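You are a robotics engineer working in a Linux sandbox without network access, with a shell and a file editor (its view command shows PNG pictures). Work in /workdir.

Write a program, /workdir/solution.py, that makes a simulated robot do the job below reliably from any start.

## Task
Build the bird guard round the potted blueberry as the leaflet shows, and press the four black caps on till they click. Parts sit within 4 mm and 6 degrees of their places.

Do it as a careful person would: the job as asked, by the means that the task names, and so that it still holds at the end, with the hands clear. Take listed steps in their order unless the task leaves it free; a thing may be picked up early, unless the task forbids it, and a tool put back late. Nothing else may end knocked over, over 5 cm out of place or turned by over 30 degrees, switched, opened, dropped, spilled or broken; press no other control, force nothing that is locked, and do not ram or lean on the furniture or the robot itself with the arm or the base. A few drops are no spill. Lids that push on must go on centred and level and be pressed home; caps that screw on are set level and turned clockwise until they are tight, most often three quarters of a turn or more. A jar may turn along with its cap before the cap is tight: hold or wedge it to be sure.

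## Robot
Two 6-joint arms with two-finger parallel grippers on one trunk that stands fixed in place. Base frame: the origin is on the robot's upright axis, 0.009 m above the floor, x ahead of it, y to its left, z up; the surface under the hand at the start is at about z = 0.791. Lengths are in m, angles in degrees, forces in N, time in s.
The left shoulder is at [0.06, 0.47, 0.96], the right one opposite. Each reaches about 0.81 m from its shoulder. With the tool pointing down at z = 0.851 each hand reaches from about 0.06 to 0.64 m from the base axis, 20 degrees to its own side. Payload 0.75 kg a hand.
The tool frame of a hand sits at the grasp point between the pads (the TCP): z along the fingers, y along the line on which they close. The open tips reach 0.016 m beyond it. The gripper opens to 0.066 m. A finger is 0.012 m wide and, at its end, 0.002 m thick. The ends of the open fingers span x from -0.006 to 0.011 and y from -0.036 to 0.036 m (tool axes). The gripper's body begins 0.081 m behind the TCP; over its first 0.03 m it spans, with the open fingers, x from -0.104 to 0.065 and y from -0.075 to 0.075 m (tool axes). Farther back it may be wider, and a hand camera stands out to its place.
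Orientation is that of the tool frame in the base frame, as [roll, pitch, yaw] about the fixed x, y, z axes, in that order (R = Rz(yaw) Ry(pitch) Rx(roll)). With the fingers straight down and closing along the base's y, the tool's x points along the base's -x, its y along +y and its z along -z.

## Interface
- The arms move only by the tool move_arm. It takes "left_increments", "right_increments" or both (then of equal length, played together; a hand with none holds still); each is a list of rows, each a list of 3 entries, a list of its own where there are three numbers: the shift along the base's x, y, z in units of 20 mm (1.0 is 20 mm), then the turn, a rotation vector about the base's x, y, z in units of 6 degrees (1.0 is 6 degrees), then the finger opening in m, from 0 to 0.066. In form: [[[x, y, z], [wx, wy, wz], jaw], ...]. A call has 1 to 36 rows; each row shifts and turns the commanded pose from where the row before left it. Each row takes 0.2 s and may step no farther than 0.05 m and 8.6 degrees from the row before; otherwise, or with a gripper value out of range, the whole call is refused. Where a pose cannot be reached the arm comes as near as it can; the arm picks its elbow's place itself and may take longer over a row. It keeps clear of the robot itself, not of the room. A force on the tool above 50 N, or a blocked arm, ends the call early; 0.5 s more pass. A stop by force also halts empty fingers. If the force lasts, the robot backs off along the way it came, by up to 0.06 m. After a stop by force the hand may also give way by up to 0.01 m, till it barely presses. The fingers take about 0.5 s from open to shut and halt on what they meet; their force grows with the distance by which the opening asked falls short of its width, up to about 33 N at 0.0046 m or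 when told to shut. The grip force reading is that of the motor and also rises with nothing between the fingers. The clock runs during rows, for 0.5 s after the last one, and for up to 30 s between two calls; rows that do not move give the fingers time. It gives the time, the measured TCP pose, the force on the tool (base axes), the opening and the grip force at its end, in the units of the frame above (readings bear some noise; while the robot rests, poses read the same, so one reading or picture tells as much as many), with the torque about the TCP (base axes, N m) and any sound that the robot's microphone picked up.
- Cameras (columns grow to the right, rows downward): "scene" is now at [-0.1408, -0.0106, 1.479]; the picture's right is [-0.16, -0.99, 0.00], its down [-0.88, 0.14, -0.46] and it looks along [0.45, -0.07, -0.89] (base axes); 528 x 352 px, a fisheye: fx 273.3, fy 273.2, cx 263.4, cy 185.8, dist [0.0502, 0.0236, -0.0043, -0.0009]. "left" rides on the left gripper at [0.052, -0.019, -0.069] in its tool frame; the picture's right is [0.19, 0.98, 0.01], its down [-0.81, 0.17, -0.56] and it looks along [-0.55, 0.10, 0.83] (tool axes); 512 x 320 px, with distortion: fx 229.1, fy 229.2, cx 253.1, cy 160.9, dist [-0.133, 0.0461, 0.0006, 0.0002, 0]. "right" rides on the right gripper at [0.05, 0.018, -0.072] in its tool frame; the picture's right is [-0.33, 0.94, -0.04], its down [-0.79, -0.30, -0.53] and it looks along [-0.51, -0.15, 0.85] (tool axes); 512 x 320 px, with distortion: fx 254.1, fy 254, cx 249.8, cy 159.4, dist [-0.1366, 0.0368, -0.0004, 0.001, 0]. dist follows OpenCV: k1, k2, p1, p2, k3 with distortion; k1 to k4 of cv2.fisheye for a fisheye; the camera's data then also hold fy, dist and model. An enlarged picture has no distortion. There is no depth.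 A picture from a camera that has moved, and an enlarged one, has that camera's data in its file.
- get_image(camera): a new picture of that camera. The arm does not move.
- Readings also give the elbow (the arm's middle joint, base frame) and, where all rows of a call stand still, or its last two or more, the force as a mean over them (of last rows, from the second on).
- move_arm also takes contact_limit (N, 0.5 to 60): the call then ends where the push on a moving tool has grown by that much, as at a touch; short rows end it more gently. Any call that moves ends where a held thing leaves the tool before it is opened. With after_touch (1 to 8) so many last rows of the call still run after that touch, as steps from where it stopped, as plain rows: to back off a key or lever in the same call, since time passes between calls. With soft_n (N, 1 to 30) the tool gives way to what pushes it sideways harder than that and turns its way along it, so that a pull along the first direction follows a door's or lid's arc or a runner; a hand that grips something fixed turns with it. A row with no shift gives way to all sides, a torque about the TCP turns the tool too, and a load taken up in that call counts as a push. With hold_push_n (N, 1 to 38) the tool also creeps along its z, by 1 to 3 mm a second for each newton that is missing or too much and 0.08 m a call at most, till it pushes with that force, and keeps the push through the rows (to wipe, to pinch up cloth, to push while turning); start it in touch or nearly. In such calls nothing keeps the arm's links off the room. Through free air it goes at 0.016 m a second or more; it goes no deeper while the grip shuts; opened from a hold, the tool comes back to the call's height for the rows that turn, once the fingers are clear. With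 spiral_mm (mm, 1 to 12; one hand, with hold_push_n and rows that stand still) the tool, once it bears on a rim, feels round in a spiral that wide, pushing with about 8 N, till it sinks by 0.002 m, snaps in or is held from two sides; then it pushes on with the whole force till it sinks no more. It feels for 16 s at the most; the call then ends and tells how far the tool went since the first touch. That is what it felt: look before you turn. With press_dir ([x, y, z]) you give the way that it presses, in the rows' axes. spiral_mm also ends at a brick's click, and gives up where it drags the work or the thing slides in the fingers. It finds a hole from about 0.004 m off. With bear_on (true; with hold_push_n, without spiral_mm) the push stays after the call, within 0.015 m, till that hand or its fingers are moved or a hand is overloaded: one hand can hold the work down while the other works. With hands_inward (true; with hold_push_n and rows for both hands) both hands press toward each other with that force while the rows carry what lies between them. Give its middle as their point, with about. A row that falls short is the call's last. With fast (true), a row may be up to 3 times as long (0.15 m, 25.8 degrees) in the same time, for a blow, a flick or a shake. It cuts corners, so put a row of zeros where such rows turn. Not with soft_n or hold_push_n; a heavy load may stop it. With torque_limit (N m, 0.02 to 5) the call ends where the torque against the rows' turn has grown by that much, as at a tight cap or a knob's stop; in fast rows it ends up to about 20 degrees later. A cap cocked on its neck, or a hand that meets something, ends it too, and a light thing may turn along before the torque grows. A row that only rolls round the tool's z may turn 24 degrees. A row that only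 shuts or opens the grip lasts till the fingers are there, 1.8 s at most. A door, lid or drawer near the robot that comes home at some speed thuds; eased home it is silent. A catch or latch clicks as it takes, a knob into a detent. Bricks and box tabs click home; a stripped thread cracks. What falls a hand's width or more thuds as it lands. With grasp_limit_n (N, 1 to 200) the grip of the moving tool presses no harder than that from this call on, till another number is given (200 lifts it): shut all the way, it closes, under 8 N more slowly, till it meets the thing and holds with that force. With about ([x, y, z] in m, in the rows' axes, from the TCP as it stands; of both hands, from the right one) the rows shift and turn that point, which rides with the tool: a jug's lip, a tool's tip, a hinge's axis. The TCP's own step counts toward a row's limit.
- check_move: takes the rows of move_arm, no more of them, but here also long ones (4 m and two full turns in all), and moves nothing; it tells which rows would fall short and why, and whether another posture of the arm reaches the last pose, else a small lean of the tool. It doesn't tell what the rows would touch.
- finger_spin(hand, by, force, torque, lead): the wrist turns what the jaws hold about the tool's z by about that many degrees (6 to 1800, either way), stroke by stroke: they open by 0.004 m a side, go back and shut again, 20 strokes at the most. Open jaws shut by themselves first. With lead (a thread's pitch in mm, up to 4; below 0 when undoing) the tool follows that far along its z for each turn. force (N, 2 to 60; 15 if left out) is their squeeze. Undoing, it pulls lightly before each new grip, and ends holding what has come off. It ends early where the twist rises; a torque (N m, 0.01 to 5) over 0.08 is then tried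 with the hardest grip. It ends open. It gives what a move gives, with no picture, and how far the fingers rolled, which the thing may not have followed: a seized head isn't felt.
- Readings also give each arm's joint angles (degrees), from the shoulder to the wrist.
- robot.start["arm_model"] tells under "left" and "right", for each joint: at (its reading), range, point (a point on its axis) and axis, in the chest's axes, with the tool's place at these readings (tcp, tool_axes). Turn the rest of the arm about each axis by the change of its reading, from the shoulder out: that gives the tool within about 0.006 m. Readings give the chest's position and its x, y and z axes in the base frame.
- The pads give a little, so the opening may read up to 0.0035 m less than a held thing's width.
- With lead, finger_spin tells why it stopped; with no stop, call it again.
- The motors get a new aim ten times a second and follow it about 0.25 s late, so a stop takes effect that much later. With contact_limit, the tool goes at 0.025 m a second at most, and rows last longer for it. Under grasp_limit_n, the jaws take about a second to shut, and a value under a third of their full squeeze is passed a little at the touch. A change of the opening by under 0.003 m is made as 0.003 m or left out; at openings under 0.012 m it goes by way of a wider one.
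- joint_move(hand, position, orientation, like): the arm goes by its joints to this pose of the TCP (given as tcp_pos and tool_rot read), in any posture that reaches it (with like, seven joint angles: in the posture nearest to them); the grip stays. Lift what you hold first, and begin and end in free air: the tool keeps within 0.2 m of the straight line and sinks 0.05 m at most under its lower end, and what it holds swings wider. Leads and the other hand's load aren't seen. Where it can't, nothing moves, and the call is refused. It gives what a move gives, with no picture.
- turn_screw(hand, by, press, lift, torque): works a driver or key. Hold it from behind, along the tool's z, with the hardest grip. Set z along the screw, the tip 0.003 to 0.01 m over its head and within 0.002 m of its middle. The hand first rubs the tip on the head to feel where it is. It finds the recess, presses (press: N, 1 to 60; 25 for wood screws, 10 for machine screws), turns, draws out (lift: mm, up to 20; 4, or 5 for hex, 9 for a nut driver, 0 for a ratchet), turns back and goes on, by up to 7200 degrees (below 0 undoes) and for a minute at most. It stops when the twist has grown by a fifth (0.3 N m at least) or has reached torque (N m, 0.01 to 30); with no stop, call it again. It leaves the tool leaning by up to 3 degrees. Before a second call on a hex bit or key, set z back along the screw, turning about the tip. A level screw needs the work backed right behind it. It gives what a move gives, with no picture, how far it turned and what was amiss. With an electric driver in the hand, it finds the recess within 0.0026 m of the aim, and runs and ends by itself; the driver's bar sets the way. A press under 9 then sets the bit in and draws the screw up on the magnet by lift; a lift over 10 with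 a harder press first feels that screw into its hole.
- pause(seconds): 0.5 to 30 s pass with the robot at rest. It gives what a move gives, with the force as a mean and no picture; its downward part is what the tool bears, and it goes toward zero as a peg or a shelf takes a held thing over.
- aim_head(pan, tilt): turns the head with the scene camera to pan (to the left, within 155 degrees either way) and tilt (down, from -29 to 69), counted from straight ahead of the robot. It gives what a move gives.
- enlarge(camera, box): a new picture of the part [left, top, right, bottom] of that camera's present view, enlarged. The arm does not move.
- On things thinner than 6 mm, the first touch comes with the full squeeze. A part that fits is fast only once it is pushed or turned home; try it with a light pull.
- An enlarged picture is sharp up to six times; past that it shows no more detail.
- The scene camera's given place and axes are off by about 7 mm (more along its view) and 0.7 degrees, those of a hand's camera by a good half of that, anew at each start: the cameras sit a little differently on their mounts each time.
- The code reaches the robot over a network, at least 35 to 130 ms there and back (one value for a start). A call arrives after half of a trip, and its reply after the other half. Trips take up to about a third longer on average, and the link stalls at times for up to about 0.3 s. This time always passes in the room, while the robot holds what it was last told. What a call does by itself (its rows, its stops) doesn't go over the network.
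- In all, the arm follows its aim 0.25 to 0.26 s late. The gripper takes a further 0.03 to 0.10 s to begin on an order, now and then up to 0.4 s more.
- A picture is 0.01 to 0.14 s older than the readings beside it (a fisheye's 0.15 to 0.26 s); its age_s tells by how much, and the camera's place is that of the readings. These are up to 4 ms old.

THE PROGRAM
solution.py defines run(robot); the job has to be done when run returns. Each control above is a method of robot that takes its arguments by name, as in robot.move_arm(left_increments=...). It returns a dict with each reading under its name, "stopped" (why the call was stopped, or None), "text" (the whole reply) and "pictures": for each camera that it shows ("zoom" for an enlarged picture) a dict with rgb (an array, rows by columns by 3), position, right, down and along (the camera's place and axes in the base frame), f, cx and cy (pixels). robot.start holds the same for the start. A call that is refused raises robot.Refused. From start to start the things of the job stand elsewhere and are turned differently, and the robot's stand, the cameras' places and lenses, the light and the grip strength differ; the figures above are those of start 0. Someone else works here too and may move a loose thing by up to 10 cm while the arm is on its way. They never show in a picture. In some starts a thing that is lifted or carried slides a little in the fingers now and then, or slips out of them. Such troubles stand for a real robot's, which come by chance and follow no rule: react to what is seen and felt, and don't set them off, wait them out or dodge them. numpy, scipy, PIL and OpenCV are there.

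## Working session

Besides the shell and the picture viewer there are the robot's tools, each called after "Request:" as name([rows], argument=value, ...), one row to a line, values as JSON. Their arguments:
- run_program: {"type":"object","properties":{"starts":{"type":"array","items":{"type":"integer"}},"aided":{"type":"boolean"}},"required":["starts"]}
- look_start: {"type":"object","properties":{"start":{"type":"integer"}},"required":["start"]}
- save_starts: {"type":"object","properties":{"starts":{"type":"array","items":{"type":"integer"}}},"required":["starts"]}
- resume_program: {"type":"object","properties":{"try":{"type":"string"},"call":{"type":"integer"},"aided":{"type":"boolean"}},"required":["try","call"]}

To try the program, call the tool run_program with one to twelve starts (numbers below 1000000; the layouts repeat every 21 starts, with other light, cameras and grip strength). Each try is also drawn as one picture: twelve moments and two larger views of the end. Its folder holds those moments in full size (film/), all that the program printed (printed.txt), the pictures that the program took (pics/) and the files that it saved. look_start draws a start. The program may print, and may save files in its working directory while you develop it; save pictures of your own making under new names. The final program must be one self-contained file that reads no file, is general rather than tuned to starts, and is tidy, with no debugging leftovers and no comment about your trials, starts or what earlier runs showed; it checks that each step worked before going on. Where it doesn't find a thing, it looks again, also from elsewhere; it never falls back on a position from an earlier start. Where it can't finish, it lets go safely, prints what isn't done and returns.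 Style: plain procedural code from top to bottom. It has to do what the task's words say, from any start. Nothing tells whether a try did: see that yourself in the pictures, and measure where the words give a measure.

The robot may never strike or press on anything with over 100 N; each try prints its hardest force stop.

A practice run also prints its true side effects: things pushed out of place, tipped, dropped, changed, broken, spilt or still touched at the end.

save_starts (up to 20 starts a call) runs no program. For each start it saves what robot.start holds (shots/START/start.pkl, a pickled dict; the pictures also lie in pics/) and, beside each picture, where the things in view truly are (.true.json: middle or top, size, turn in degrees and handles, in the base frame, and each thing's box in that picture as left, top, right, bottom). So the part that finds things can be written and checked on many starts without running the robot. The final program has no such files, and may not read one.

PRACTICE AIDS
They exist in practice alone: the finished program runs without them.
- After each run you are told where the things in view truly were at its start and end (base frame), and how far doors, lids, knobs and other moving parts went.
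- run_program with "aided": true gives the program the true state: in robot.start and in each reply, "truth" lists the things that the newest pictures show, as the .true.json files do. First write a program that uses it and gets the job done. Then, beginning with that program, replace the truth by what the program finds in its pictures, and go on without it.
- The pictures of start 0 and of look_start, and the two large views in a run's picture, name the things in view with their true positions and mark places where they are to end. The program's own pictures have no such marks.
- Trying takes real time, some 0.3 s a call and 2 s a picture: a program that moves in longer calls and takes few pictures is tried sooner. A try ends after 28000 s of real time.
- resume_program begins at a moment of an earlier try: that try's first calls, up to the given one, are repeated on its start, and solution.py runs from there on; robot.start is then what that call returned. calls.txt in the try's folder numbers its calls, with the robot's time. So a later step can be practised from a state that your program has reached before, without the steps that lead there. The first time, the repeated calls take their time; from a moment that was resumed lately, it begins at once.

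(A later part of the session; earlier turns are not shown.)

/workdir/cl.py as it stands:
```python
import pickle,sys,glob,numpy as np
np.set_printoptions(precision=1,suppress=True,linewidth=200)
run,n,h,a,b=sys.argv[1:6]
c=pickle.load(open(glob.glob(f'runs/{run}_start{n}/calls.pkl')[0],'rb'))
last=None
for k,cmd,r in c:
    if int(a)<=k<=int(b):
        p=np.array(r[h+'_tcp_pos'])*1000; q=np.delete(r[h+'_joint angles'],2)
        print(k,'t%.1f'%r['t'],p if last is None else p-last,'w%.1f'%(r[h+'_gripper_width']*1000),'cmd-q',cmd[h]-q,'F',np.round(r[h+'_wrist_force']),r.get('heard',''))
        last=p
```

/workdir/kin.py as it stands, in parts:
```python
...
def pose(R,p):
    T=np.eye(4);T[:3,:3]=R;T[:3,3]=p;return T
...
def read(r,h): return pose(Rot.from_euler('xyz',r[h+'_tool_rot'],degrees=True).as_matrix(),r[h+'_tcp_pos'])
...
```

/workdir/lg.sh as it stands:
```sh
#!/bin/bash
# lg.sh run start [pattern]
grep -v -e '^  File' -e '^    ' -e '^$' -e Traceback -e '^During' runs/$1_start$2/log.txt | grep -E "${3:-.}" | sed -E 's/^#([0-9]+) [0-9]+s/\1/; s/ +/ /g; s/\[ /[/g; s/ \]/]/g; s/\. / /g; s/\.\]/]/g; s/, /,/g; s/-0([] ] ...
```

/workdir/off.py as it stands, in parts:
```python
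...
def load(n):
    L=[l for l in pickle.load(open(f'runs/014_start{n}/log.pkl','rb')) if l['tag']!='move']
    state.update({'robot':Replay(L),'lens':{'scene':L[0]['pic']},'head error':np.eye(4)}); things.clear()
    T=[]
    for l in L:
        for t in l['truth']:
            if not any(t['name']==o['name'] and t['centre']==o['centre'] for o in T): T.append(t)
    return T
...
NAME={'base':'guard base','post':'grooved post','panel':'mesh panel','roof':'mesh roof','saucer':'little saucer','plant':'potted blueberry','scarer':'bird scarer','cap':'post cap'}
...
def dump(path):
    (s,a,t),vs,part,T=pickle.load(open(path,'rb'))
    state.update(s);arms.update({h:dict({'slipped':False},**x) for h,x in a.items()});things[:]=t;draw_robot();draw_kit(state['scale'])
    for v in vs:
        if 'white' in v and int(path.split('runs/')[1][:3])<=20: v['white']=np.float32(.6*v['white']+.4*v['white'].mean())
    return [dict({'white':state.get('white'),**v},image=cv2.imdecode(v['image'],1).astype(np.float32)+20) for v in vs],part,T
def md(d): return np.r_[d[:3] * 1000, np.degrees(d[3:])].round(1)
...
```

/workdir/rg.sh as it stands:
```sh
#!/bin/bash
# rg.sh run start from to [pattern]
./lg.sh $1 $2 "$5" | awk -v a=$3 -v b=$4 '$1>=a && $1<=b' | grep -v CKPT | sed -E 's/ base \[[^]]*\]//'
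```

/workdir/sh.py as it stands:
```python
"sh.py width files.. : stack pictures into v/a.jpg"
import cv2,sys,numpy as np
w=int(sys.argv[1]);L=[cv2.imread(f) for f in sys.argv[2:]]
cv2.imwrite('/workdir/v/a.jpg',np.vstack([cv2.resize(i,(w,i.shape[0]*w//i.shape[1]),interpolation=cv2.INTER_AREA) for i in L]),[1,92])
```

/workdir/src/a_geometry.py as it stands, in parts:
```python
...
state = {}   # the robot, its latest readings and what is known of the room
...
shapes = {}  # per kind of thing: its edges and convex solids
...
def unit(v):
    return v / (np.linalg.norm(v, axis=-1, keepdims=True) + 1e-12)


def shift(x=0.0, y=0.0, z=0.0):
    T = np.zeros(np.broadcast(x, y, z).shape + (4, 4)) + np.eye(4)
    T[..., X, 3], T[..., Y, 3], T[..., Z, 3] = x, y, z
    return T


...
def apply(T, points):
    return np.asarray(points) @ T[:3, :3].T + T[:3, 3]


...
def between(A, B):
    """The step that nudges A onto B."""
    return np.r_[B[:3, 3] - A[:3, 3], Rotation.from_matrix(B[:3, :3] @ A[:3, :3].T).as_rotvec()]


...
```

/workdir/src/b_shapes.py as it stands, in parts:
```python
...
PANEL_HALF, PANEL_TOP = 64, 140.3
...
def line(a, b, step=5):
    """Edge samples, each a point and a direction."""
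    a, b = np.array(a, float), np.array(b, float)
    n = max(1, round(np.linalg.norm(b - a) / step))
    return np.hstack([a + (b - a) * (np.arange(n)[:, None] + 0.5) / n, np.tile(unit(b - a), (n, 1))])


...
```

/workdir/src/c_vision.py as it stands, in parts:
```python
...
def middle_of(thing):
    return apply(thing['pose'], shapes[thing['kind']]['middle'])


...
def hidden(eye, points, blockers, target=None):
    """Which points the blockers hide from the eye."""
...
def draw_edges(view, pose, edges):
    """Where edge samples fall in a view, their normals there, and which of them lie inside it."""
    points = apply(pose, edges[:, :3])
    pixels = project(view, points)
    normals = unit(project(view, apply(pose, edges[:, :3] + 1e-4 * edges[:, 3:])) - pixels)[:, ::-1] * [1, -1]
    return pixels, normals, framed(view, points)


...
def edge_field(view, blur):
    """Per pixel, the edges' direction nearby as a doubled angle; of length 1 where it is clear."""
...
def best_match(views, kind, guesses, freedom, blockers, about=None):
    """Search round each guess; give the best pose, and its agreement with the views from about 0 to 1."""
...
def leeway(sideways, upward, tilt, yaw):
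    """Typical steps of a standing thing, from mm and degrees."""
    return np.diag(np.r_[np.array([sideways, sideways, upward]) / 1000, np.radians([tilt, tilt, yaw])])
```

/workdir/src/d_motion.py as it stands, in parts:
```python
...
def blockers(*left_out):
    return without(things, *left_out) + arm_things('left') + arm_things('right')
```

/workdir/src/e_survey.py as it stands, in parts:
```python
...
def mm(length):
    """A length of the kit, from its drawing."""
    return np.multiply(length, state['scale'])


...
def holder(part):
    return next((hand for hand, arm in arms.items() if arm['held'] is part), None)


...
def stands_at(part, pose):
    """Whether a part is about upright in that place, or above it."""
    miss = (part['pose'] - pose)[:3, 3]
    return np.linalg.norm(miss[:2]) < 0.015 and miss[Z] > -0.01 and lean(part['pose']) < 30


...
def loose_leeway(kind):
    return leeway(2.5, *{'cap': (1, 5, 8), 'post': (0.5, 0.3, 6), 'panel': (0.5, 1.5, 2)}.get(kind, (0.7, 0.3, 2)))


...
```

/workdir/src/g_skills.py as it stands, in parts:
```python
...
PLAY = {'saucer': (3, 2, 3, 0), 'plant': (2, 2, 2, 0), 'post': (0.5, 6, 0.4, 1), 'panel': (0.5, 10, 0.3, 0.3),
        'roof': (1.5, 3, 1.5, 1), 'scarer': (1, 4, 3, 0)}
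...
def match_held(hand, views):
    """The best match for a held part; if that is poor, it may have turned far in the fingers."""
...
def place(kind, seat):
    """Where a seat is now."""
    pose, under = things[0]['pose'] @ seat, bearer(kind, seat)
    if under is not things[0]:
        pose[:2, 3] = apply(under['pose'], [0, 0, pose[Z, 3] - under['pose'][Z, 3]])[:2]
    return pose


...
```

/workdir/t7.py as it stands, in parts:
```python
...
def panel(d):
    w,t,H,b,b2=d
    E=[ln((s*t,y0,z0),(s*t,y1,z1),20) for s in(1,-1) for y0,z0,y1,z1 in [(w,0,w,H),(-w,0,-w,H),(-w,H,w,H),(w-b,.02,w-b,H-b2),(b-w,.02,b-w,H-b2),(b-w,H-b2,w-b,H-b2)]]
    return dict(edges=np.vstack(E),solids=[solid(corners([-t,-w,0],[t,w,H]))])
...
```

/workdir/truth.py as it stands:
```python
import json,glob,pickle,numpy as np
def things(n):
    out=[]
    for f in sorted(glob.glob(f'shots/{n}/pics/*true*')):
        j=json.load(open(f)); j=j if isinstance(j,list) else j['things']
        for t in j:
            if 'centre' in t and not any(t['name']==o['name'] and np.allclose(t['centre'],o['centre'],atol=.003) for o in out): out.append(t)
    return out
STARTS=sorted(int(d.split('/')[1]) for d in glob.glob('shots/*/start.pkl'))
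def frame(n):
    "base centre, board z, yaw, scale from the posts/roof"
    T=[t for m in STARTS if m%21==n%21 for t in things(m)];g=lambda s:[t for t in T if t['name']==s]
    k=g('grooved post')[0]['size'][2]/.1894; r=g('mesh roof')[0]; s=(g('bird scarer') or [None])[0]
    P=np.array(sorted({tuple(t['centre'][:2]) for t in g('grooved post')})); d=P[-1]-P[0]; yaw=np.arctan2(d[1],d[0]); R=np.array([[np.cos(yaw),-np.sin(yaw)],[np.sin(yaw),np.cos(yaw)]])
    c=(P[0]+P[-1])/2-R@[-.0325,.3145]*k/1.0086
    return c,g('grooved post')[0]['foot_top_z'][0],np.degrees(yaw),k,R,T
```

```bash
cd /workdir && sed -n 1,12p src/b_shapes.py; sed -n 76,143p src/b_shapes.py; sed -n 1,75p src/f_plan.py
```

```text
# ---------------------------------------------------------------- shapes (drawn in mm)

BASE_TOP, BASE_FLOOR, PITCH = 31, 5, 70
POST_SHOULDER, POST_TOP, POST_HALF = 168, 188.5, 11.1
PANEL_HALF, PANEL_TOP = 64, 140.3
SAUCER_FLOOR, ROOF_PLATE, ROOF_BOSS = 3.5, 5, 31.5
BOARD_THICK, HOLDER_TOP, RAIL_HALF = 12, 20.6, 52
HOLDERS = {'post': [(-100 + 70.3 * i, 312) for i in range(4)],  # fixed to the board, from its middle
           'panel': [(-29.4 + 48.6 * i, 195.8) for i in range(4)],
           'scarer': [(71, -118.5)]}


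def draw_kit(scale):
    """The kit's shapes, with scale metres to a drawn millimetre."""
    state['scale'] = scale
    shapes['base'] = shape(
        scale, [apply(turn(Z, a), block((54.2, 89.7), (-89.7, 89.7), (0, BASE_TOP))) for a in (0, 90, 180, 270)]
        + [block((-55, 55), (-55, 55), (0, BASE_FLOOR))],
        [square(0, 0, 89.7, 7), square(0, BASE_TOP, 89.7), square(0, BASE_TOP, 54.2), square(0, BASE_FLOOR, 54.2, 7),
         fourfold(square(PITCH, BASE_TOP, 11.4, 3)), circle(0, 10, 39.7, 36)], step=18)

    h, top = POST_HALF, POST_SHOULDER
    pin = [(4.2, top), (4.2, 185), (2.3, POST_TOP)]
    shapes['post'] = shape(
        scale, [block((-h, h), (-h, h), (0, top)), lathe(pin, range(0, 360, 45))],
        [fourfold(line((h, h, 0), (h, h, top), 7), line((h, 2.7, 0), (h, 2.7, top - 4), 12),
                  line((2.7, h, 0), (2.7, h, top - 4), 12), square((h + 4.4) / 2, top, (h - 4.4) / 2, 2.3),
                  square((h + 2.7) / 2, 0, (h - 2.7) / 2, 2)), circle(0, POST_TOP, 2.3, 8)], [pin])
    shapes['pin'] = shape(scale, [lathe(pin, range(0, 360, 45))], [circle(0, POST_TOP, 2.3, 8)], [pin])

    w, top = PANEL_HALF, PANEL_TOP
    bars = [((w, 0), (w, top), 5), ((-w, 0), (-w, top), 5), ((-w, top), (w, top), 4), ((-w, 0), (w, 0), 6),
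            ((w - 8.4, 10), (w - 8.4, top - 10), 9), ((8.4 - w, 10), (8.4 - w, top - 10), 9),
            ((9 - w, top - 9.2), (w - 9, top - 9.2), 8), ((9 - w, 9.2), (w - 9, 9.2), 9)]
    shapes['panel'] = shape(scale, [block((-1.9, 1.9), (-w, w), (0, top))],
                            [line((x, *a), (x, *b), step) for x in (-1.9, 1.9) for a, b, step in bars], step=12)

    boss = [(10.2, ROOF_PLATE), (10.2, ROOF_BOSS)]
    shapes['roof'] = shape(
        scale, [block((-84.2, 84.2), (-84.2, 84.2), (0, ROOF_PLATE)), lathe(boss)],
        [square(0, 0, 84.2, 7), square(0, ROOF_PLATE, 84.2, 6), circle(0, ROOF_BOSS, 10.2, 20),
         circle(0, ROOF_BOSS, 5.4, 14), fourfold(circle(PITCH, ROOF_PLATE, 5.9, 12), square(30, ROOF_PLATE, 21.5, 9))],
        [boss], step=14)

    wall = [(29.5, 0), (34, 17.8), (32.9, 17.8), (27.6, SAUCER_FLOOR)]
    shapes['saucer'] = shape(
        scale, [lathe(wall, (a, a + 24)) for a in range(0, 360, 24)] + [lathe([(29.5, 0), (29.5, SAUCER_FLOOR)])],
        [circle(0, 0, 29.5, 40), circle(0, 17.8, 34, 60), circle(0, 17.8, 32.2, 30), circle(0, 4.4, 27, 30)])

    body, collar = [(20.3, 0), (25.2, 47.7)], [(26.9, 47.7), (26.9, 56)]
    crown = [(14, 98), (31, 112), (31, 136), (14, 150)]
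    shapes['plant'] = shape(
        scale, [lathe(body), lathe(collar), lathe(crown, range(0, 360, 45)), block((-3, 3), (-3, 3), (56, 100))],
        [circle(0, 0, 20.3, 40), circle(0, 56, 26.9, 48), circle(0, 56, 24.9, 30)], [body, collar])

    stem, kite = [(2.9, 0), (2.9, 73)], [(4, -0.8, 0), (21.8, -13.9, 0), (26.4, 0.2, 0), (18.3, 10.3, 0)]
    vanes = [apply(shift(z=66.6) @ turn(Z, a) @ turn(X, 29), kite) for a in range(46, 360, 60)]
    shapes['scarer'] = shape(
        scale, [lathe(stem)] + [np.vstack([vane, vane - [0, 0, 0.8]]) for vane in vanes],
        [circle(0, 0, 2.9, 12)] + [line(vane[i - 1], vane[i], 3.5) for vane in vanes for i in range(4)], [stem], step=7)

    neck = [(10.1, 0), (10.1, 17)]
    knob = [(10.1, 17), (12.8, 21), (11.4, 25.4), (8.4, 28.9), (4.6, 31.2), (0.5, 32)]
    shapes['cap'] = shape(scale, [lathe(neck), lathe(knob)], [circle(0, 0, 10.1, 28)], [neck, knob], step=6)

    solids = [block((-150, 150), (-333, 333), (-BOARD_THICK, 0))]
    edges = [rectangle(0, 0, z, 149.6, 331.8, 8) for z in (0, -BOARD_THICK)]
    for kind, half_x, half_y in (('post', 18.3, 18.3), ('panel', 8.6, RAIL_HALF), ('scarer', 10, 10)):
        for x, y in HOLDERS[kind]:
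            solids.append(block((x - half_x, x + half_x), (y - half_y, y + half_y), (0, HOLDER_TOP)))
            edges += [rectangle(x, y, HOLDER_TOP, half_x, half_y)] * (kind == 'post')
    shapes['board'] = shape(scale, solids, edges, step=60)

    # Seen from the board: the bench, and the room kept for the leaflet and for what stands behind and beside it.
    leaflet = np.vstack([block((162, 600), (-430, 82), [-12]), block((205, 600), (-430, 82), [270])])
    shapes['bench'] = shape(scale, [block((-230, 900), (-900, 900), (-200, -BOARD_THICK)), leaflet,
                                    block((280, 900), (-900, 900), (-12, 400)), block((-190, 900), (445, 900), (-12, 65)),
                                    block((-190, 900), (540, 900), (-12, 325)),
                                    block((-190, 900), (-900, -425), (-12, 325))], step=300)

# ---------------------------------------------------------------- choosing grips

# In mm: a part's width between the jaws, by how much they open wider, and how far it sinks into its seat.
WIDTH = {'base': 35.5, 'saucer': 2, 'plant': 53.8, 'post': 22.2, 'panel': 3.8, 'roof': 20.4, 'cap': 25.5, 'scarer': 51}
SPARE = {'base': 16, 'saucer': 11, 'plant': 14, 'post': 18, 'panel': 13, 'roof': 18, 'cap': 12, 'scarer': 15}
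DEPTH = {'base': 0, 'saucer': 26, 'plant': 23, 'post': 26, 'panel': 163, 'roof': 21, 'cap': 16, 'scarer': 27}
DETOUR = 1.5  # the cost of a hand-over or of putting a part down on the way
HOPELESS = 8


def pointing(tilt, bearing=0):
    """The tool, tilted from straight down toward that bearing."""
    return turn(Z, bearing) @ turn(Y, 180 - np.asarray(tilt))


def square_grips(kind):
    """Tool poses in the part's frame that close squarely on it, each with a cost."""
    if kind == 'base':
        tilt, side = grid((0, 15, 30, 45), (-1, 1))
        return shift(0, side * mm(72), mm(30)) @ pointing(tilt), tilt / 200
    if kind == 'saucer':
        tilt, side = grid((0, 12, 24, 35, 45), (-1, 1))
        wall = shift(0, side * mm(32.3), mm(14.5)) @ turn(X, -15 * side)
        return wall @ pointing(tilt) @ shift(-0.003, 0, -0.01), (tilt / 50) ** 2
    if kind == 'plant':
        tilt = np.arange(44, 70, 4)
        return shift(z=mm(53)) @ pointing(tilt), 0.0 * tilt
    if kind == 'post':
        tilt, height, back = grid((25, 35, 45, 55, 65, 75), (75, 100, 125, 155), (0, 0.009))
        return shift(z=mm(height)) @ pointing(tilt) @ shift(z=-back), height / 400 + 100 * back
    if kind == 'panel':
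        tilt, offset = grid(np.arange(15, 90, 10), (-36, -18, 0, 18, 36, 56))
        return shift(0, -mm(offset), mm(PANEL_TOP - 5)) @ pointing(tilt, 90) @ shift(-0.002, 0, -0.005), \
            (offset / 90) ** 2
    if kind == 'roof':
        tilt, bearing = grid((10, 20, 30, 38, 45, 50), np.arange(0, 90, 15))
        return shift(z=mm(21)) @ pointing(tilt, bearing) @ shift(-0.003, 0, -0.005), (tilt / 80) ** 2
    if kind == 'scarer':
        tilt, bearing = grid(np.arange(20, 75, 8), np.arange(0, 60, 15))
        return shift(z=mm(64)) @ pointing(tilt, bearing) @ shift(-0.003, 0, 0.002), 0.0 * tilt
    tilt = np.arange(15, 170, 10)
    return shift(z=mm(21)) @ pointing(tilt) @ shift(-0.004, 0, -0.01), ((tilt - 40) / 110) ** 2


def grips(kind):
    """The square grips and, at a higher cost, askew ones for a panel or cap that is hard to get at."""
    square, costs = square_grips(kind)
    if kind == 'panel':
        askew, extra = np.concatenate([square @ turn(X, angle) for angle in (-6, 6)]), np.tile(costs, 2)
    elif kind == 'cap':
        skew, tilt = grid(span(90, 15), np.arange(-175, 180, 7))
        askew = shift(z=mm(np.where(abs(skew) > 30, 15.5, 21))) @ turn(X, skew) @ pointing(tilt) @ shift(-0.004, 0, -0.012)
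        extra = abs(skew) / 60
    else:
        return square, costs
    return np.concatenate([square, askew]), np.r_[costs, extra + 2.5]


def jaw_gap(kind, grip):
    """The opening with which the jaws go round a part, or let it go."""
    width = mm(WIDTH[kind])
    if kind == 'cap':
        points = apply(inv(grip), shapes[kind]['skin'])
        width = 2 * np.abs(points[np.abs(points[:, X] - 0.004) < 0.016, Y]).max()
    return min(width + mm(SPARE[kind]), OPEN)


def twins(kind, pose):
    """The poses that a part's symmetry makes the same."""
    if kind not in FOLD and lean(pose) > 20:
        pose = pose @ turn(Z, heading(pose[Z]))
    return pose @ turn(Z, np.arange(0, 360, FOLD.get(kind, 10)))


def drawn_back(kind, tool):
```

```bash
cd /workdir && python3 sh.py 1100 runs/024_start67/o/0364_panel.jpg runs/024_start67/o/0407_panel.jpg; python3 cl.py 024 67 left 298 308 | cut -c1-200
```

```text
299 t460.7 [554.4 277.9 989.6] w17.0 cmd-q [ 0.1 -0.2 -0.4  0.4  0.3  0. ] F [-1.  1.  3.] 
300 t462.1 [  2.5 -15.9 -15.1] w17.0 cmd-q [-0.1  0.5  0.2 -0.6 -0.1  0.4] F [-1.  1. 12.] 
301 t463.1 [ 1.1  0.1 -0.7] w17.0 cmd-q [-0.2  0.2  0.3 -1.1  0.   1. ] F [-5. -1. 15.] 
302 t464.1 [ 0.5  1.5 -0.8] w17.3 cmd-q [-0.   0.1  0.5 -0.9  0.   0.6] F [-4. -1. 18.] 
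303 t465.2 [-0.4  0.   0. ] w17.3 cmd-q [-0.   0.1  0.5 -0.7 -0.2  0.4] F [-3. -1. 20.] 
304 t466.2 [-0.3  0.  -0.1] w17.3 cmd-q [-0.   0.1  0.5 -0.6 -0.3  0.6] F [-7. -1. 22.] 
305 t467.2 [ 0.5  0.3 -0.2] w17.3 cmd-q [-0.   0.1  0.6 -0.5 -0.2  0.3] F [-3.  1. 27.] 
306 t468.2 [1.4 0.5 1.6] w0.0 cmd-q [ 0.1 -0.2  0.5 -0.2 -0.1 -1. ] F [-6. -1. 28.] 
307 t469.3 [-1.5 -0.7 -1.5] w17.3 cmd-q [-0.  -0.2  0.4  0.  -0.1  0.2] F [-2. -0. 27.] 
308 t471.1 [-11.   23.    4.2] w17.0 cmd-q [ 0.  -3.8 -2.4  3.8  0.6 -0.9] F [ 3. -1. -7.] 
```

View /workdir/v/a.jpg

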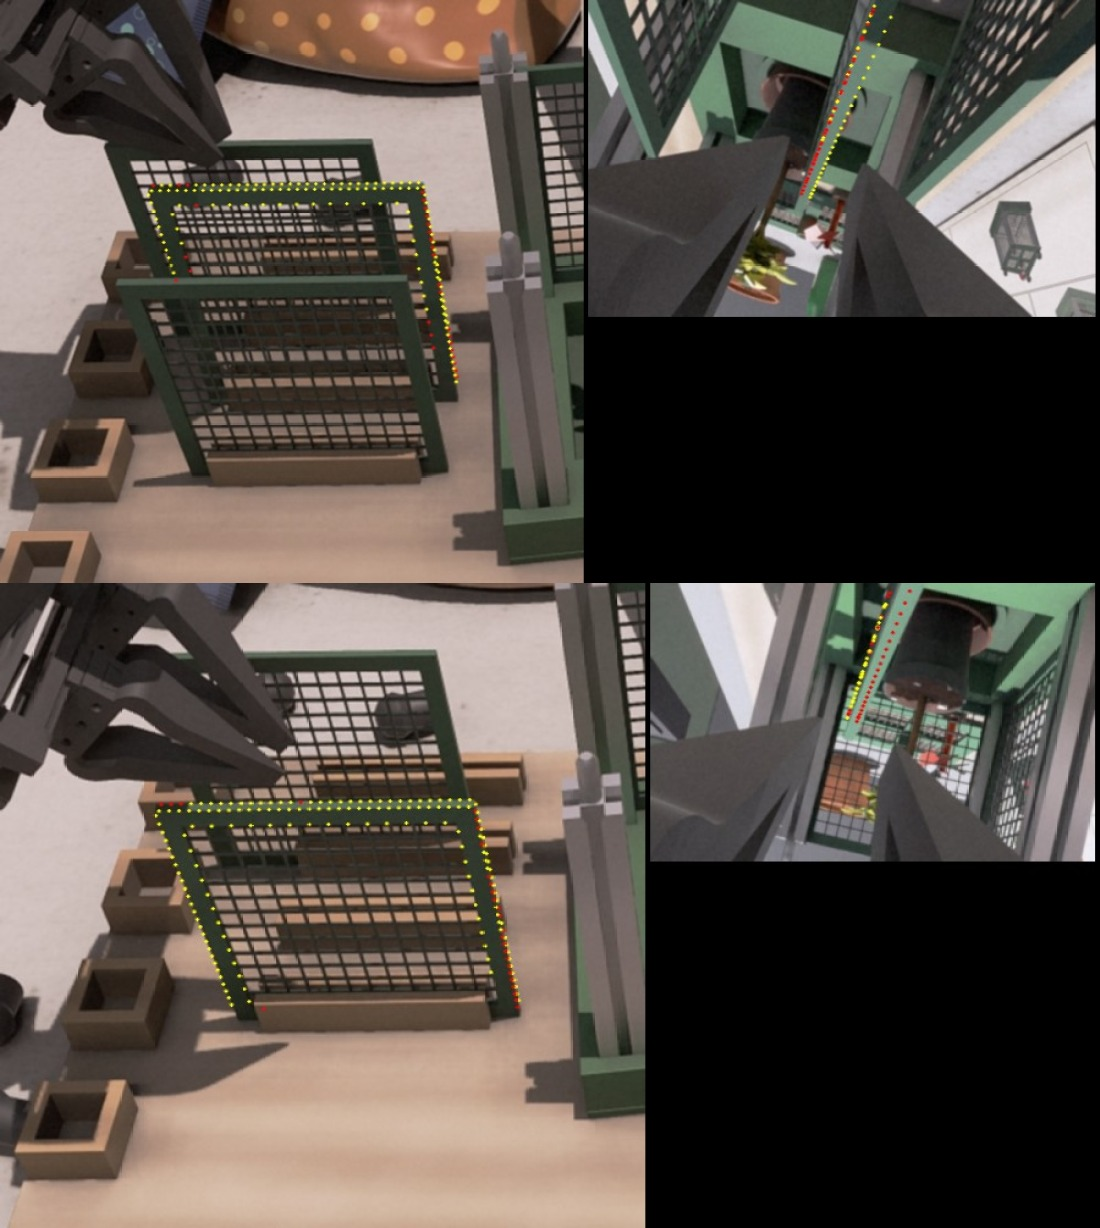

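```bash
cd /workdir && sed -n 13,75p src/b_shapes.py; sed -n 108,132p src/c_vision.py; sed -n 226,244p src/c_vision.py; ls runs/02[0134]*/o/*panel.pkl | wc -l; sed -n 75,90p src/a_geometry.py
```

```text
def line(a, b, step=5):
    """Edge samples, each a point and a direction."""
    a, b = np.array(a, float), np.array(b, float)
    n = max(1, round(np.linalg.norm(b - a) / step))
    return np.hstack([a + (b - a) * (np.arange(n)[:, None] + 0.5) / n, np.tile(unit(b - a), (n, 1))])


def rectangle(x, y, z, half_x, half_y, step=5):
    P = [(x + i * half_x, y + j * half_y, z) for i, j in ((1, 1), (-1, 1), (-1, -1), (1, -1))]
    return np.vstack([line(P[i - 1], P[i], step) for i in range(4)])


def square(centre, z, half, step=5):
    return rectangle(centre, centre, z, half, half, step)


def arc(centre, z, radius, angles):
    c, s = np.cos(angles), np.sin(angles)
    return np.c_[centre + radius * c, centre + radius * s, z + 0 * c, -s, c, 0 * c]


def circle(centre, z, radius, n):
    return arc(centre, z, radius, np.arange(n) * 2 * np.pi / n)


def fourfold(*edges):
    pairs = np.vstack(edges).reshape(-1, 3)
    return np.vstack([apply(turn(Z, a), pairs).reshape(-1, 6) for a in (0, 90, 180, 270)])


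def block(xs, ys, zs):
    return np.transpose(grid(xs, ys, zs)).astype(float)


def lathe(profile, angles=range(0, 360, 30)):
    return np.vstack([apply(turn(Z, a), [(r, 0, z) for r, z in profile]) for a in angles])


def skin(hull, step):
    """Points all over a convex hull's surface, about a step apart."""
    points = []
    for corners in hull.points[hull.simplices]:
        n = int(2 * np.ptp(corners, axis=0).max() / step) + 1
        i, j = np.triu_indices(n + 1)
        points.append(np.c_[i, j - i, n - j] @ corners / n)
    points = np.vstack(points)
    points = points[np.argsort(-np.linalg.norm(points - hull.points.mean(0), axis=1))]
    first = np.unique(np.floor((points - hull.points.mean(0)) / step), axis=0, return_index=True)[1]
    return points[first]


def shape(scale, solids, edges=(), profiles=(), step=10):
    """Convex solids given by their corners, sharp edges, and profiles of surfaces that are round about z."""
    hulls = [ConvexHull(np.asarray(corners) * scale) for corners in solids]
    points = np.vstack([skin(h, step * scale) for h in hulls])
    middle = (points.min(0) + points.max(0)) / 2
    return {'planes': [np.unique(h.equations.round(6), axis=0) for h in hulls],
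            'corners': [h.points for h in hulls],
            'skin': points, 'middle': middle, 'radius': np.linalg.norm(points - middle, axis=1).max(),
            'edges': np.vstack([np.zeros((0, 6)), *edges]) * [scale, scale, scale, 1, 1, 1],
            'profiles': [np.array(p) * scale for p in profiles]}


def walls(solid_things, grow=0.0):
    """The planes of all their convex solids, and where each solid's planes begin."""
    planes = [np.zeros((0, 4))]
    for thing, extra in zip(solid_things, np.broadcast_to(grow, len(solid_things))):
        back = inv(thing['pose'])
        planes += [p @ back - [0, 0, 0, extra] for p in shapes[thing['kind']]['planes']]
    return np.vstack(planes).astype(np.float32), np.cumsum([len(p) for p in planes])[:-1]


def hidden(eye, points, blockers, target=None):
    """Which points the blockers hide from the eye."""
    middle = points.mean(0)
    ray, radius = unit(middle - eye), np.linalg.norm(points - middle, axis=1).max()
    near = [t for t in blockers if np.linalg.norm(np.cross(apply(t['pose'], shapes[t['kind']]['middle']) - eye, ray))
            < radius + shapes[t['kind']]['radius']]
    if not near:
        return np.zeros(len(points), bool)
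    planes, first = walls(near, [0.003 if 'hand' in t else -0.0002 if t is target else -0.001 for t in near])
    a = planes[:, :3] @ np.float32(eye) + planes[:, 3]
    b = np.float32(points) @ planes[:, :3].T + planes[:, 3]
    crossing = a / (a - b + 1e-12)
    enter = np.maximum.reduceat(np.where(a > 0, np.where(b > 0, 2, crossing), 0), first, axis=1)
    leave = np.minimum.reduceat(np.where((a <= 0) & (b > 0), crossing, 1), first, axis=1)
    return (enter < leave).any(1)

def nearest_edges(view, pixels, normals, reach):
    """Along each normal: the offset to the likeliest edge within reach, and its weight."""
    offsets = span(reach + 1.5, 0.5)
    colours = 0
    for along in range(-2, 3):
        middles = pixels + along * normals[:, ::-1] * [1, -1]
        colours = colours + colours_at(view, middles[:, None] + normals[:, None] * offsets[:, None])
    slope = np.sqrt((((colours[:, 2:] - colours[:, :-2]) / colours.mean(1, keepdims=True)) ** 2).mean(2))
    a, b, c = slope[:, :-2], slope[:, 1:-1], slope[:, 2:]
    peak = (b >= a) & (b > c) & (b > 0.012)
    where = np.where(peak, offsets[2:-2] + 0.25 * (a - c) / np.minimum(a - 2 * b + c, -1e-9), 0)
    weight = np.minimum(b / 0.06, 1) * peak
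    best = np.arange(len(pixels)), (weight * np.exp(-1.4 * (where / reach) ** 2)).argmax(1)
    return where[best], weight[best]


def edge_equations(view, thing, blockers, reach):
    """For the thing's visible edge samples: place, pixels moved per metre, offset to the edge seen, and weight."""
    edges = outline(view, thing['kind'], thing['pose'], without(blockers, thing))
690
def heading(v):
    return np.degrees(np.arctan2(v[Y], v[X]))


def lean(T):
    return np.degrees(np.arccos(np.clip(T[..., Z, Z], -1, 1)))


def upright(T):
    return shift(*T[:3, 3]) @ turn(Z, heading(T[:3, X]))


def grid(*axes):
    return [a.ravel() for a in np.meshgrid(*axes, indexing='ij')]
```

```bash
cd /workdir && cat > t62.py <<'EOF'
"panel: true fit against decoys one bar off"
exec(open('off.py').read())
fs=sorted(glob.glob('runs/02[14]*/o/*panel.pkl'))[int(sys.argv[1])::4]
def plain(views,pose,hiding):
    w,top=PANEL_HALF-4.2,PANEL_TOP-4.6
    E=np.vstack([line((x,*a),(x,*b),2) for x in(-1.9,1.9) for a,b in(((w,4.6),(w,top)),((-w,4.6),(-w,top)),((-w,top),(w,top)),((-w,4.6),(w,4.6)))]);E[:,:3]*=state['scale']
    t={'kind':'panel','pose':pose};out=np.zeros(4)
    for v in views:
        e=E[~hidden(v['eye'][:3,3],apply(pose,E[:,:3]),[t,*hiding],t)]
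        if not len(e): continue
        p,n,i=draw_edges(v,pose,e)
        if not i.any(): continue
        f=cv2.remap(edge_field(v,1),np.float32(p[i])[None],None,1)[0]
        face=abs(unit(v['eye'][:3,3]-middle_of(t))@pose[:3,0])
        out+=np.r_[np.linalg.norm(f,axis=1).sum(),i.sum(),0,0]*(face>.3)
        out[3]+=i.sum()
    return out[0]/max(out[1],40)
R=[]
for f in fs:
    vs,part,T=dump(f)
    if not vs: continue
    hand=holder(part);cat='held' if hand else 'seat' if stands_at(part,place('panel',state.get('seat',np.eye(4)))) else 'loose'
    H=blockers(part)
    if hand: pose,s=match_held(hand,vs)
    else: pose,s=best_match(vs,'panel',[part['pose']],leeway(*PLAY['panel']) if cat=='seat' else loose_leeway('panel'),H)
    c=[u['centre'] for u in T if u['name']==NAME['panel']]
    if not c: continue
    m=apply(pose,shapes['panel']['middle']);e=min((m-np.array(x) for x in c),key=np.linalg.norm)
    row=[(s,plain(vs,pose,H),np.zeros(6))]
    for d in([0,0,9],[0,0,-9],[0,8.4,0],[0,-8.4,0]):
        p,s2=best_match(vs,'panel',[pose@shift(*mm(d))],leeway(.7,.7,.3,.3),H);row.append((s2,plain(vs,p,H),md(between(pose,p))))
    R.append((f,cat,''.join(v['camera'][0] for v in vs),e*1000,row))
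pickle.dump(R,open('/tmp/pan%s.pkl'%sys.argv[1],'wb'))
EOF
time (python3 t62.py 0 & python3 t62.py 1; wait)
cat > t63.py <<'EOF'
import pickle,numpy as np
np.set_printoptions(precision=2,suppress=True,linewidth=170)
R=sum([pickle.load(open('/tmp/pan%d.pkl'%i,'rb')) for i in(0,1)],[])
for cat in('loose','held','seat'):
    r=[x for x in R if x[1]==cat and abs(x[3][2])<4.5]
    S=np.array([[a[0] if k==0 or np.linalg.norm(a[2][:3])>5 else 0 for k,a in enumerate(x[4])] for x in r]);P=np.array([[a[1] for a in x[4]] for x in r])
    print(cat,len(r),'plain true',np.percentile(P[:,0],[10,50,90,100]),'decoy',np.percentile(P[:,1:],[0,10,50,90]))
    for w in(0,.3,.5,.8):
        F=S-w*P;print('  ',w,'margin',np.percentile(F[:,0]-F[:,1:].max(1),[0,3,10,25,50]),'true',np.percentile(F[:,0],[0,3,10,50]))
EOF
python3 t63.py
```

```text
loose 53 plain true [0.12 0.17 0.39 0.46] decoy [0.13 0.23 0.33 0.49]
   0 margin [-0.    0.04  0.05  0.07  0.11] true [0.37 0.39 0.53 0.73]
   0.3 margin [-0.04 -0.02  0.05  0.1   0.15] true [0.24 0.25 0.46 0.66]
   0.5 margin [-0.1  -0.07  0.07  0.11  0.16] true [0.15 0.16 0.41 0.62]
   0.8 margin [-0.18 -0.15  0.05  0.12  0.19] true [0.01 0.02 0.34 0.58]
held 117 plain true [0.08 0.15 0.31 0.38] decoy [0.16 0.24 0.32 0.43]
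   0 margin [-0.01  0.02  0.04  0.07  0.11] true [0.5  0.63 0.66 0.74]
   0.3 margin [0.03 0.06 0.08 0.11 0.15] true [0.43 0.54 0.61 0.69]
   0.5 margin [0.02 0.08 0.09 0.13 0.17] true [0.38 0.48 0.56 0.65]
   0.8 margin [-0.01  0.09  0.11  0.15  0.21] true [0.31 0.39 0.47 0.6 ]
seat 40 plain true [0.14 0.3  0.44 0.53] decoy [0.   0.18 0.34 0.66]
   0 margin [-0.08 -0.06 -0.05 -0.01  0.01] true [0.57 0.58 0.61 0.74]
   0.3 margin [-0.11 -0.09 -0.06 -0.02  0.01] true [0.44 0.46 0.54 0.65]
   0.5 margin [-0.14 -0.11 -0.08 -0.03 -0.  ] true [0.36 0.36 0.48 0.58]
   0.8 margin [-0.19 -0.16 -0.12 -0.05 -0.01] true [0.2  0.23 0.36 0.51]
real	2m14.229s
user	4m26.105s
sys	0m0.294s
```

```bash
cd /workdir && cat >> t63.py <<'EOF'
for x in R:
    if x[1]=='seat' or (x[1]=='loose' and x[4][0][0]<.55): print(x[0][5:-10],x[1],x[2],x[3].round(),*['%.2f/%.2f'%a[:2] for a in x[4][:3]],x[4][1][2][2],x[4][2][2][2])
EOF
python3 t63.py | tail -n +16
```

```text
021_start22/o/0301 seat sr [ 1.  0. -1.] 0.85/0.32 0.37/0.65 0.41/0.63 9.6 -9.5
021_start22/o/0402 seat slr [1. 1. 0.] 0.73/0.14 0.52/0.67 0.55/0.54 9.9 -8.2
021_start24/o/0433 seat sr [ 1. -4.  1.] 0.68/0.20 0.30/0.53 0.44/0.43 9.4 -9.5
021_start32/o/0329 seat slr [1. 1. 0.] 0.62/0.19 0.39/0.64 0.42/0.61 9.9 -9.7
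021_start34/o/0447 seat r [-1. -6.  0.] 0.84/0.30 0.42/0.49 0.39/0.51 9.3 -8.9
021_start37/o/0369 seat lr [-1.  2. -1.] 0.81/0.34 0.38/0.30 0.51/0.67 8.9 -9.1
021_start37/o/0427 seat sr [-2.  1. -1.] 0.71/0.24 0.34/0.40 0.43/0.52 8.9 -9.0
021_start41/o/0330 loose sl [ 8. -2. 15.] 0.33/0.19 0.36/0.37 0.34/0.36 8.6 -9.0
021_start41/o/0383 seat sl [ 7. -0. -0.] 0.84/0.40 0.34/0.45 0.44/0.62 10.0 -9.2
021_start41/o/0417 loose sr [10. -2. 16.] 0.34/0.38 0.38/0.33 0.34/0.29 9.2 -7.3
021_start41/o/0486 seat slr [ 6. -2. -1.] 0.69/0.26 0.38/0.51 0.51/0.59 9.2 -9.0
021_start46/o/0303 seat sr [4. 6. 0.] 0.82/0.50 0.38/0.66 0.45/0.74 9.7 -9.3
021_start46/o/0404 seat slr [ 5.  5. -0.] 0.68/0.41 0.46/0.66 0.56/0.72 9.3 -8.8
021_start49/o/0342 seat slr [ 4. -2.  0.] 0.78/0.31 0.39/0.39 0.64/0.65 9.2 -9.5
021_start49/o/0371 seat sr [ 2. -3. -2.] 0.73/0.00 0.51/0.00 0.65/0.00 9.2 -9.2
024_start42/o/0328 seat sr [1. 1. 1.] 0.78/0.39 0.27/0.58 0.32/0.68 9.3 -9.2
024_start42/o/0405 seat sl [ 1. -1.  1.] 0.69/0.21 0.36/0.57 0.30/0.62 9.5 -9.2
024_start43/o/0407 seat slr [1. 3. 1.] 0.77/0.13 0.50/0.68 0.53/0.57 9.6 -9.8
024_start44/o/0355 seat slr [8. 3. 1.] 0.62/0.53 0.40/0.49 0.58/0.62 9.0 -9.0
024_start44/o/0497 seat slr [9. 2. 1.] 0.58/0.29 0.41/0.52 0.47/0.45 9.4 -9.5
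024_start54/o/0355 seat lr [-2. -2.  1.] 0.80/0.21 0.29/0.23 0.56/0.54 9.6 -9.7
024_start55/o/0393 seat lr [-1. -3.  0.] 0.83/0.25 0.33/0.25 0.50/0.59 9.5 -8.9
024_start56/o/0408 seat sl [ 4. -0.  2.] 0.83/0.00 0.49/0.00 0.75/0.00 8.8 -9.3
024_start57/o/0310 seat sl [ 2.  4. -0.] 0.67/0.34 0.47/0.59 0.51/0.54 9.6 -9.7
024_start57/o/0392 loose sl [50.  6. -1.] 0.37/0.45 0.31/0.54 0.34/0.19 9.2 -9.5
024_start57/o/0432 loose sl [51.  6. -1.] 0.39/0.45 0.29/0.50 0.32/0.22 9.2 -9.6
024_start61/o/0276 loose sl [1. 1. 1.] 0.54/0.15 0.38/0.27 0.50/0.36 8.7 -10.9
024_start61/o/0300 seat sr [ 1.  2. -1.] 0.57/0.43 0.30/0.53 0.39/0.69 10.9 -9.5
024_start61/o/0347 seat sr [ 2.  1. -2.] 0.61/0.00 0.58/0.00 0.58/0.00 9.5 -9.4
024_start67/o/0355 loose sl [-2.  4.  0.] 0.53/0.23 0.44/0.38 0.49/0.34 9.0 -8.6
024_start67/o/0456 loose sl [-8.  2.  0.] 0.54/0.37 0.41/0.30 0.47/0.46 9.4 -9.3
024_start67/o/0536 seat slr [ 2.  5. -6.] 0.67/0.62 0.53/0.79 0.46/0.75 9.2 -8.8
024_start67/o/0608 seat slr [ 3.  2. -5.] 0.66/0.52 0.50/0.67 0.43/0.57 9.1 -8.6
024_start67/o/0634 seat slr [ 3.  1. -5.] 0.65/0.58 0.50/0.74 0.50/0.65 8.7 -8.6
024_start67/o/0677 seat slr [ 3.  1. -6.] 0.64/0.56 0.50/0.60 0.41/0.60 7.8 -9.1
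024_start67/o/0704 seat slr [ 3.  2. -5.] 0.65/0.57 0.51/0.70 0.42/0.65 9.1 -9.3
021_start24/o/0362 seat slr [-0. -6. -1.] 0.76/0.40 0.39/0.68 0.58/0.65 9.8 -8.9
021_start30/o/0316 seat sr [ 0. -3. -1.] 0.82/0.40 0.37/0.62 0.42/0.74 9.1 -9.5
021_start30/o/0374 seat slr [-1. -4. -0.] 0.79/0.32 0.43/0.27 0.60/0.66 9.5 -9.3
021_start32/o/0361 seat slr [2. 0. 0.] 0.74/0.44 0.50/0.58 0.54/0.67 9.8 -9.5
021_start32/o/0443 seat slr [ 1. -1.  0.] 0.62/0.24 0.43/0.73 0.54/0.58 9.4 -9.8
021_start37/o/0288 loose slr [-2.  2. -1.] 0.53/0.21 0.29/0.35 0.48/0.36 9.7 -9.0
021_start37/o/0459 seat sr [-1.  1.  0.] 0.66/0.26 0.33/0.42 0.45/0.52 9.1 -8.7
021_start41/o/0387 loose sr [15. -2. 19.] 0.37/0.38 0.42/0.41 0.37/0.22 10.7 -8.3
021_start41/o/0489 loose sl [-7. -0. 33.] 0.30/0.35 0.29/0.32 0.29/0.35 7.6 -8.0
021_start49/o/0293 seat sr [ 3. -1. -1.] 0.83/0.44 0.41/0.71 0.53/0.64 9.4 -9.5
021_start49/o/0400 seat lr [ 5. -1. -1.] 0.78/0.24 0.33/0.33 0.63/0.39 9.5 -9.4
024_start42/o/0434 seat slr [1. 0. 1.] 0.66/0.27 0.34/0.48 0.43/0.49 7.9 -9.4
024_start43/o/0341 seat sl [ 1.  2. -1.] 0.75/0.30 0.35/0.31 0.42/0.54 9.6 -9.2
024_start54/o/0383 seat slr [-2. -3.  2.] 0.82/0.38 0.49/0.51 0.62/0.54 9.7 -9.6
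024_start55/o/0320 seat slr [-0. -3.  2.] 0.60/0.45 0.34/0.62 0.47/0.69 9.2 -9.9
024_start56/o/0332 seat sl [3. 0. 2.] 0.76/0.24 0.27/0.58 0.39/0.72 9.3 -9.4
024_start57/o/0345 seat sl [2. 3. 1.] 0.70/0.31 0.38/0.20 0.50/0.53 9.6 -9.5
024_start57/o/0402 loose sl [49.  6. -1.] 0.39/0.45 0.31/0.55 0.33/0.19 9.1 -9.5
024_start57/o/0442 loose sl [50.  6. -1.] 0.38/0.46 0.31/0.57 0.33/0.19 9.0 -9.5
024_start61/o/0375 seat lr [-1.  1.  1.] 0.72/0.28 0.30/0.37 0.43/0.52 9.6 -9.2
024_start67/o/0404 seat sl [2. 4. 0.] 0.68/0.38 0.21/0.36 0.41/0.56 9.2 -9.2
024_start67/o/0540 seat slr [ 6.  5. -5.] 0.74/0.65 0.58/0.73 0.56/0.75 9.0 -8.9
024_start67/o/0638 seat slr [ 3.  0. -6.] 0.66/0.53 0.50/0.60 0.49/0.57 7.9 -8.5
024_start67/o/0708 seat slr [ 3.  2. -6.] 0.65/0.56 0.49/0.73 0.46/0.63 9.1 -8.5
024_start67/o/0735 seat slr [ 3.  4. -5.] 0.67/0.53 0.53/0.67 0.52/0.60 9.1 -8.9
```

```bash
cd /workdir && W=150 ./rg.sh 024 67 470 560 | grep -v CKPT | head -40; python3 sh.py 1300 runs/024_start67/o/0536_panel.jpg $(ls runs/024_start67/o/04[89]*_panel.jpg | tail -2)
```

```text
473 match panel slr 0.68 [-1.4 1.9 -7.7 -0.3 0.2 -0.1] 
473 to seat [-4.2 -4.3 -168 0.4 -0.3 1.5] err [1.4 7.9 -8.3] lean 0.5/1
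483 match panel slr 0.74 [1 0.4 1.5 0 -0.1 -0.1] 
483 to seat [-0.5 0 -174.6 -0.2 -0.1 0] err [2.3 7.9 -6.7] lean 0.2/1
492 match panel slr 0.64 [1 -1 0.8 0 -0.1 0] 
492 to seat [0.8 1.3 -132.3 0 -0.1 -0.2] err [2.2 7.1 -5.1] lean 0.1/1
499 match panel slr 0.65 [0.1 -0.3 -4.5 -0.1 0.2 0] 
499 to seat [0 1.9 4.5 0.3 0 -0.4] err [2.8 0.8 -4.9] lean 0.3/0
499 NOT SEATED panel
499 plan left seat 0.8 grip [0 -2.1 141.9] t45 [[40,21,87,43,43,-65],[40,21,86,42,44,-64]]
503 match panel slr 0.81 [5.6 3.1 -0.4 -0.6 -2.3 -0.5] err [5.5 4.6 -5.4] lean 2.5/0
508 took left panel True width 2.7 33.0 [0.7 0.7 1.4 0.3 0.2 0.2]
513 match panel slr 0.75 [-1.7 1.9 -1.2 -0.3 -0.1 0.1] err [2.3 7.7 -6.7] lean 2.4/2
513 plan left seat 0.3 grip [-0.8 1.4 144.3] t45 [[41,21,85,41,44,-63]]
518 match panel slr 0.79 [0.5 0.2 -0.3 0.1 -0.1 -0.1] 
518 to seat [-2.1 -1.6 -174.7 -0.2 0 -0.3] err [1.8 8.2 -6.7] lean 0.2/2
525 match panel slr 0.71 [2.4 0.2 -1.3 0.4 -0.8 -0.1] 
525 to seat [-2.2 1.1 -133.1 0.2 1.4 0.2] err [3.4 7.1 -7.3] lean 1.4/1
532 match panel slr 0.70 [0.2 0.2 -4.4 -0.1 0.2 0] 
532 to seat [-0.3 1.2 4.6 0.6 0 -0.1] err [2.1 5 -5] lean 0.6/0
532 NOT SEATED panel
532 plan left seat 1.0 grip [0 -2.1 141.9] t45 [[40,21,87,44,43,-66],[40,21,86,42,44,-64]]
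536 match panel slr 0.77 [8.7 0.9 -0.1 0.2 -3.4 0] err [6.6 5.7 -5.2] lean 3.4/0
536 took left panel False width 16.7 0.0 
540 match panel slr 0.74 [0.2 0.4 0.2 0 0 -0.2] 
540 to seat [-8.7 0.3 4.3 0.5 3.4 -0.1] err [6.1 5.5 -4.8] lean 3.4/0
540 NOT SEATED panel
540 plan left seat 1.3 grip [0 -2.1 141.9] t45 [[41,20,89,43,39,-68],[40,21,87,42,44,-64]]
544 match panel slr 0.74 [0.4 0 -0.3 -0.1 0 -0.2] err [6.5 5.6 -5.1] lean 3.4/0
547 took left panel True width 2.7 33.2 [0.6 0.7 -1.1 0.1 -0.5 0.5]
552 match panel slr 0.77 [-3.1 2.3 -2.2 -0.4 0.6 0.5] err [2.5 8.2 -7] lean 3.4/3
552 plan left seat 0.4 grip [-0.8 2 142.8] t45 [[41,21,85,41,44,-63]]
557 match panel slr 0.76 [0.3 0.1 0.2 0.2 0.1 -0.1] 
557 to seat [0.5 -0.1 -174.8 -0.5 0.2 0.5] err [2.1 8.3 -6.6] lean 0.5/2
```

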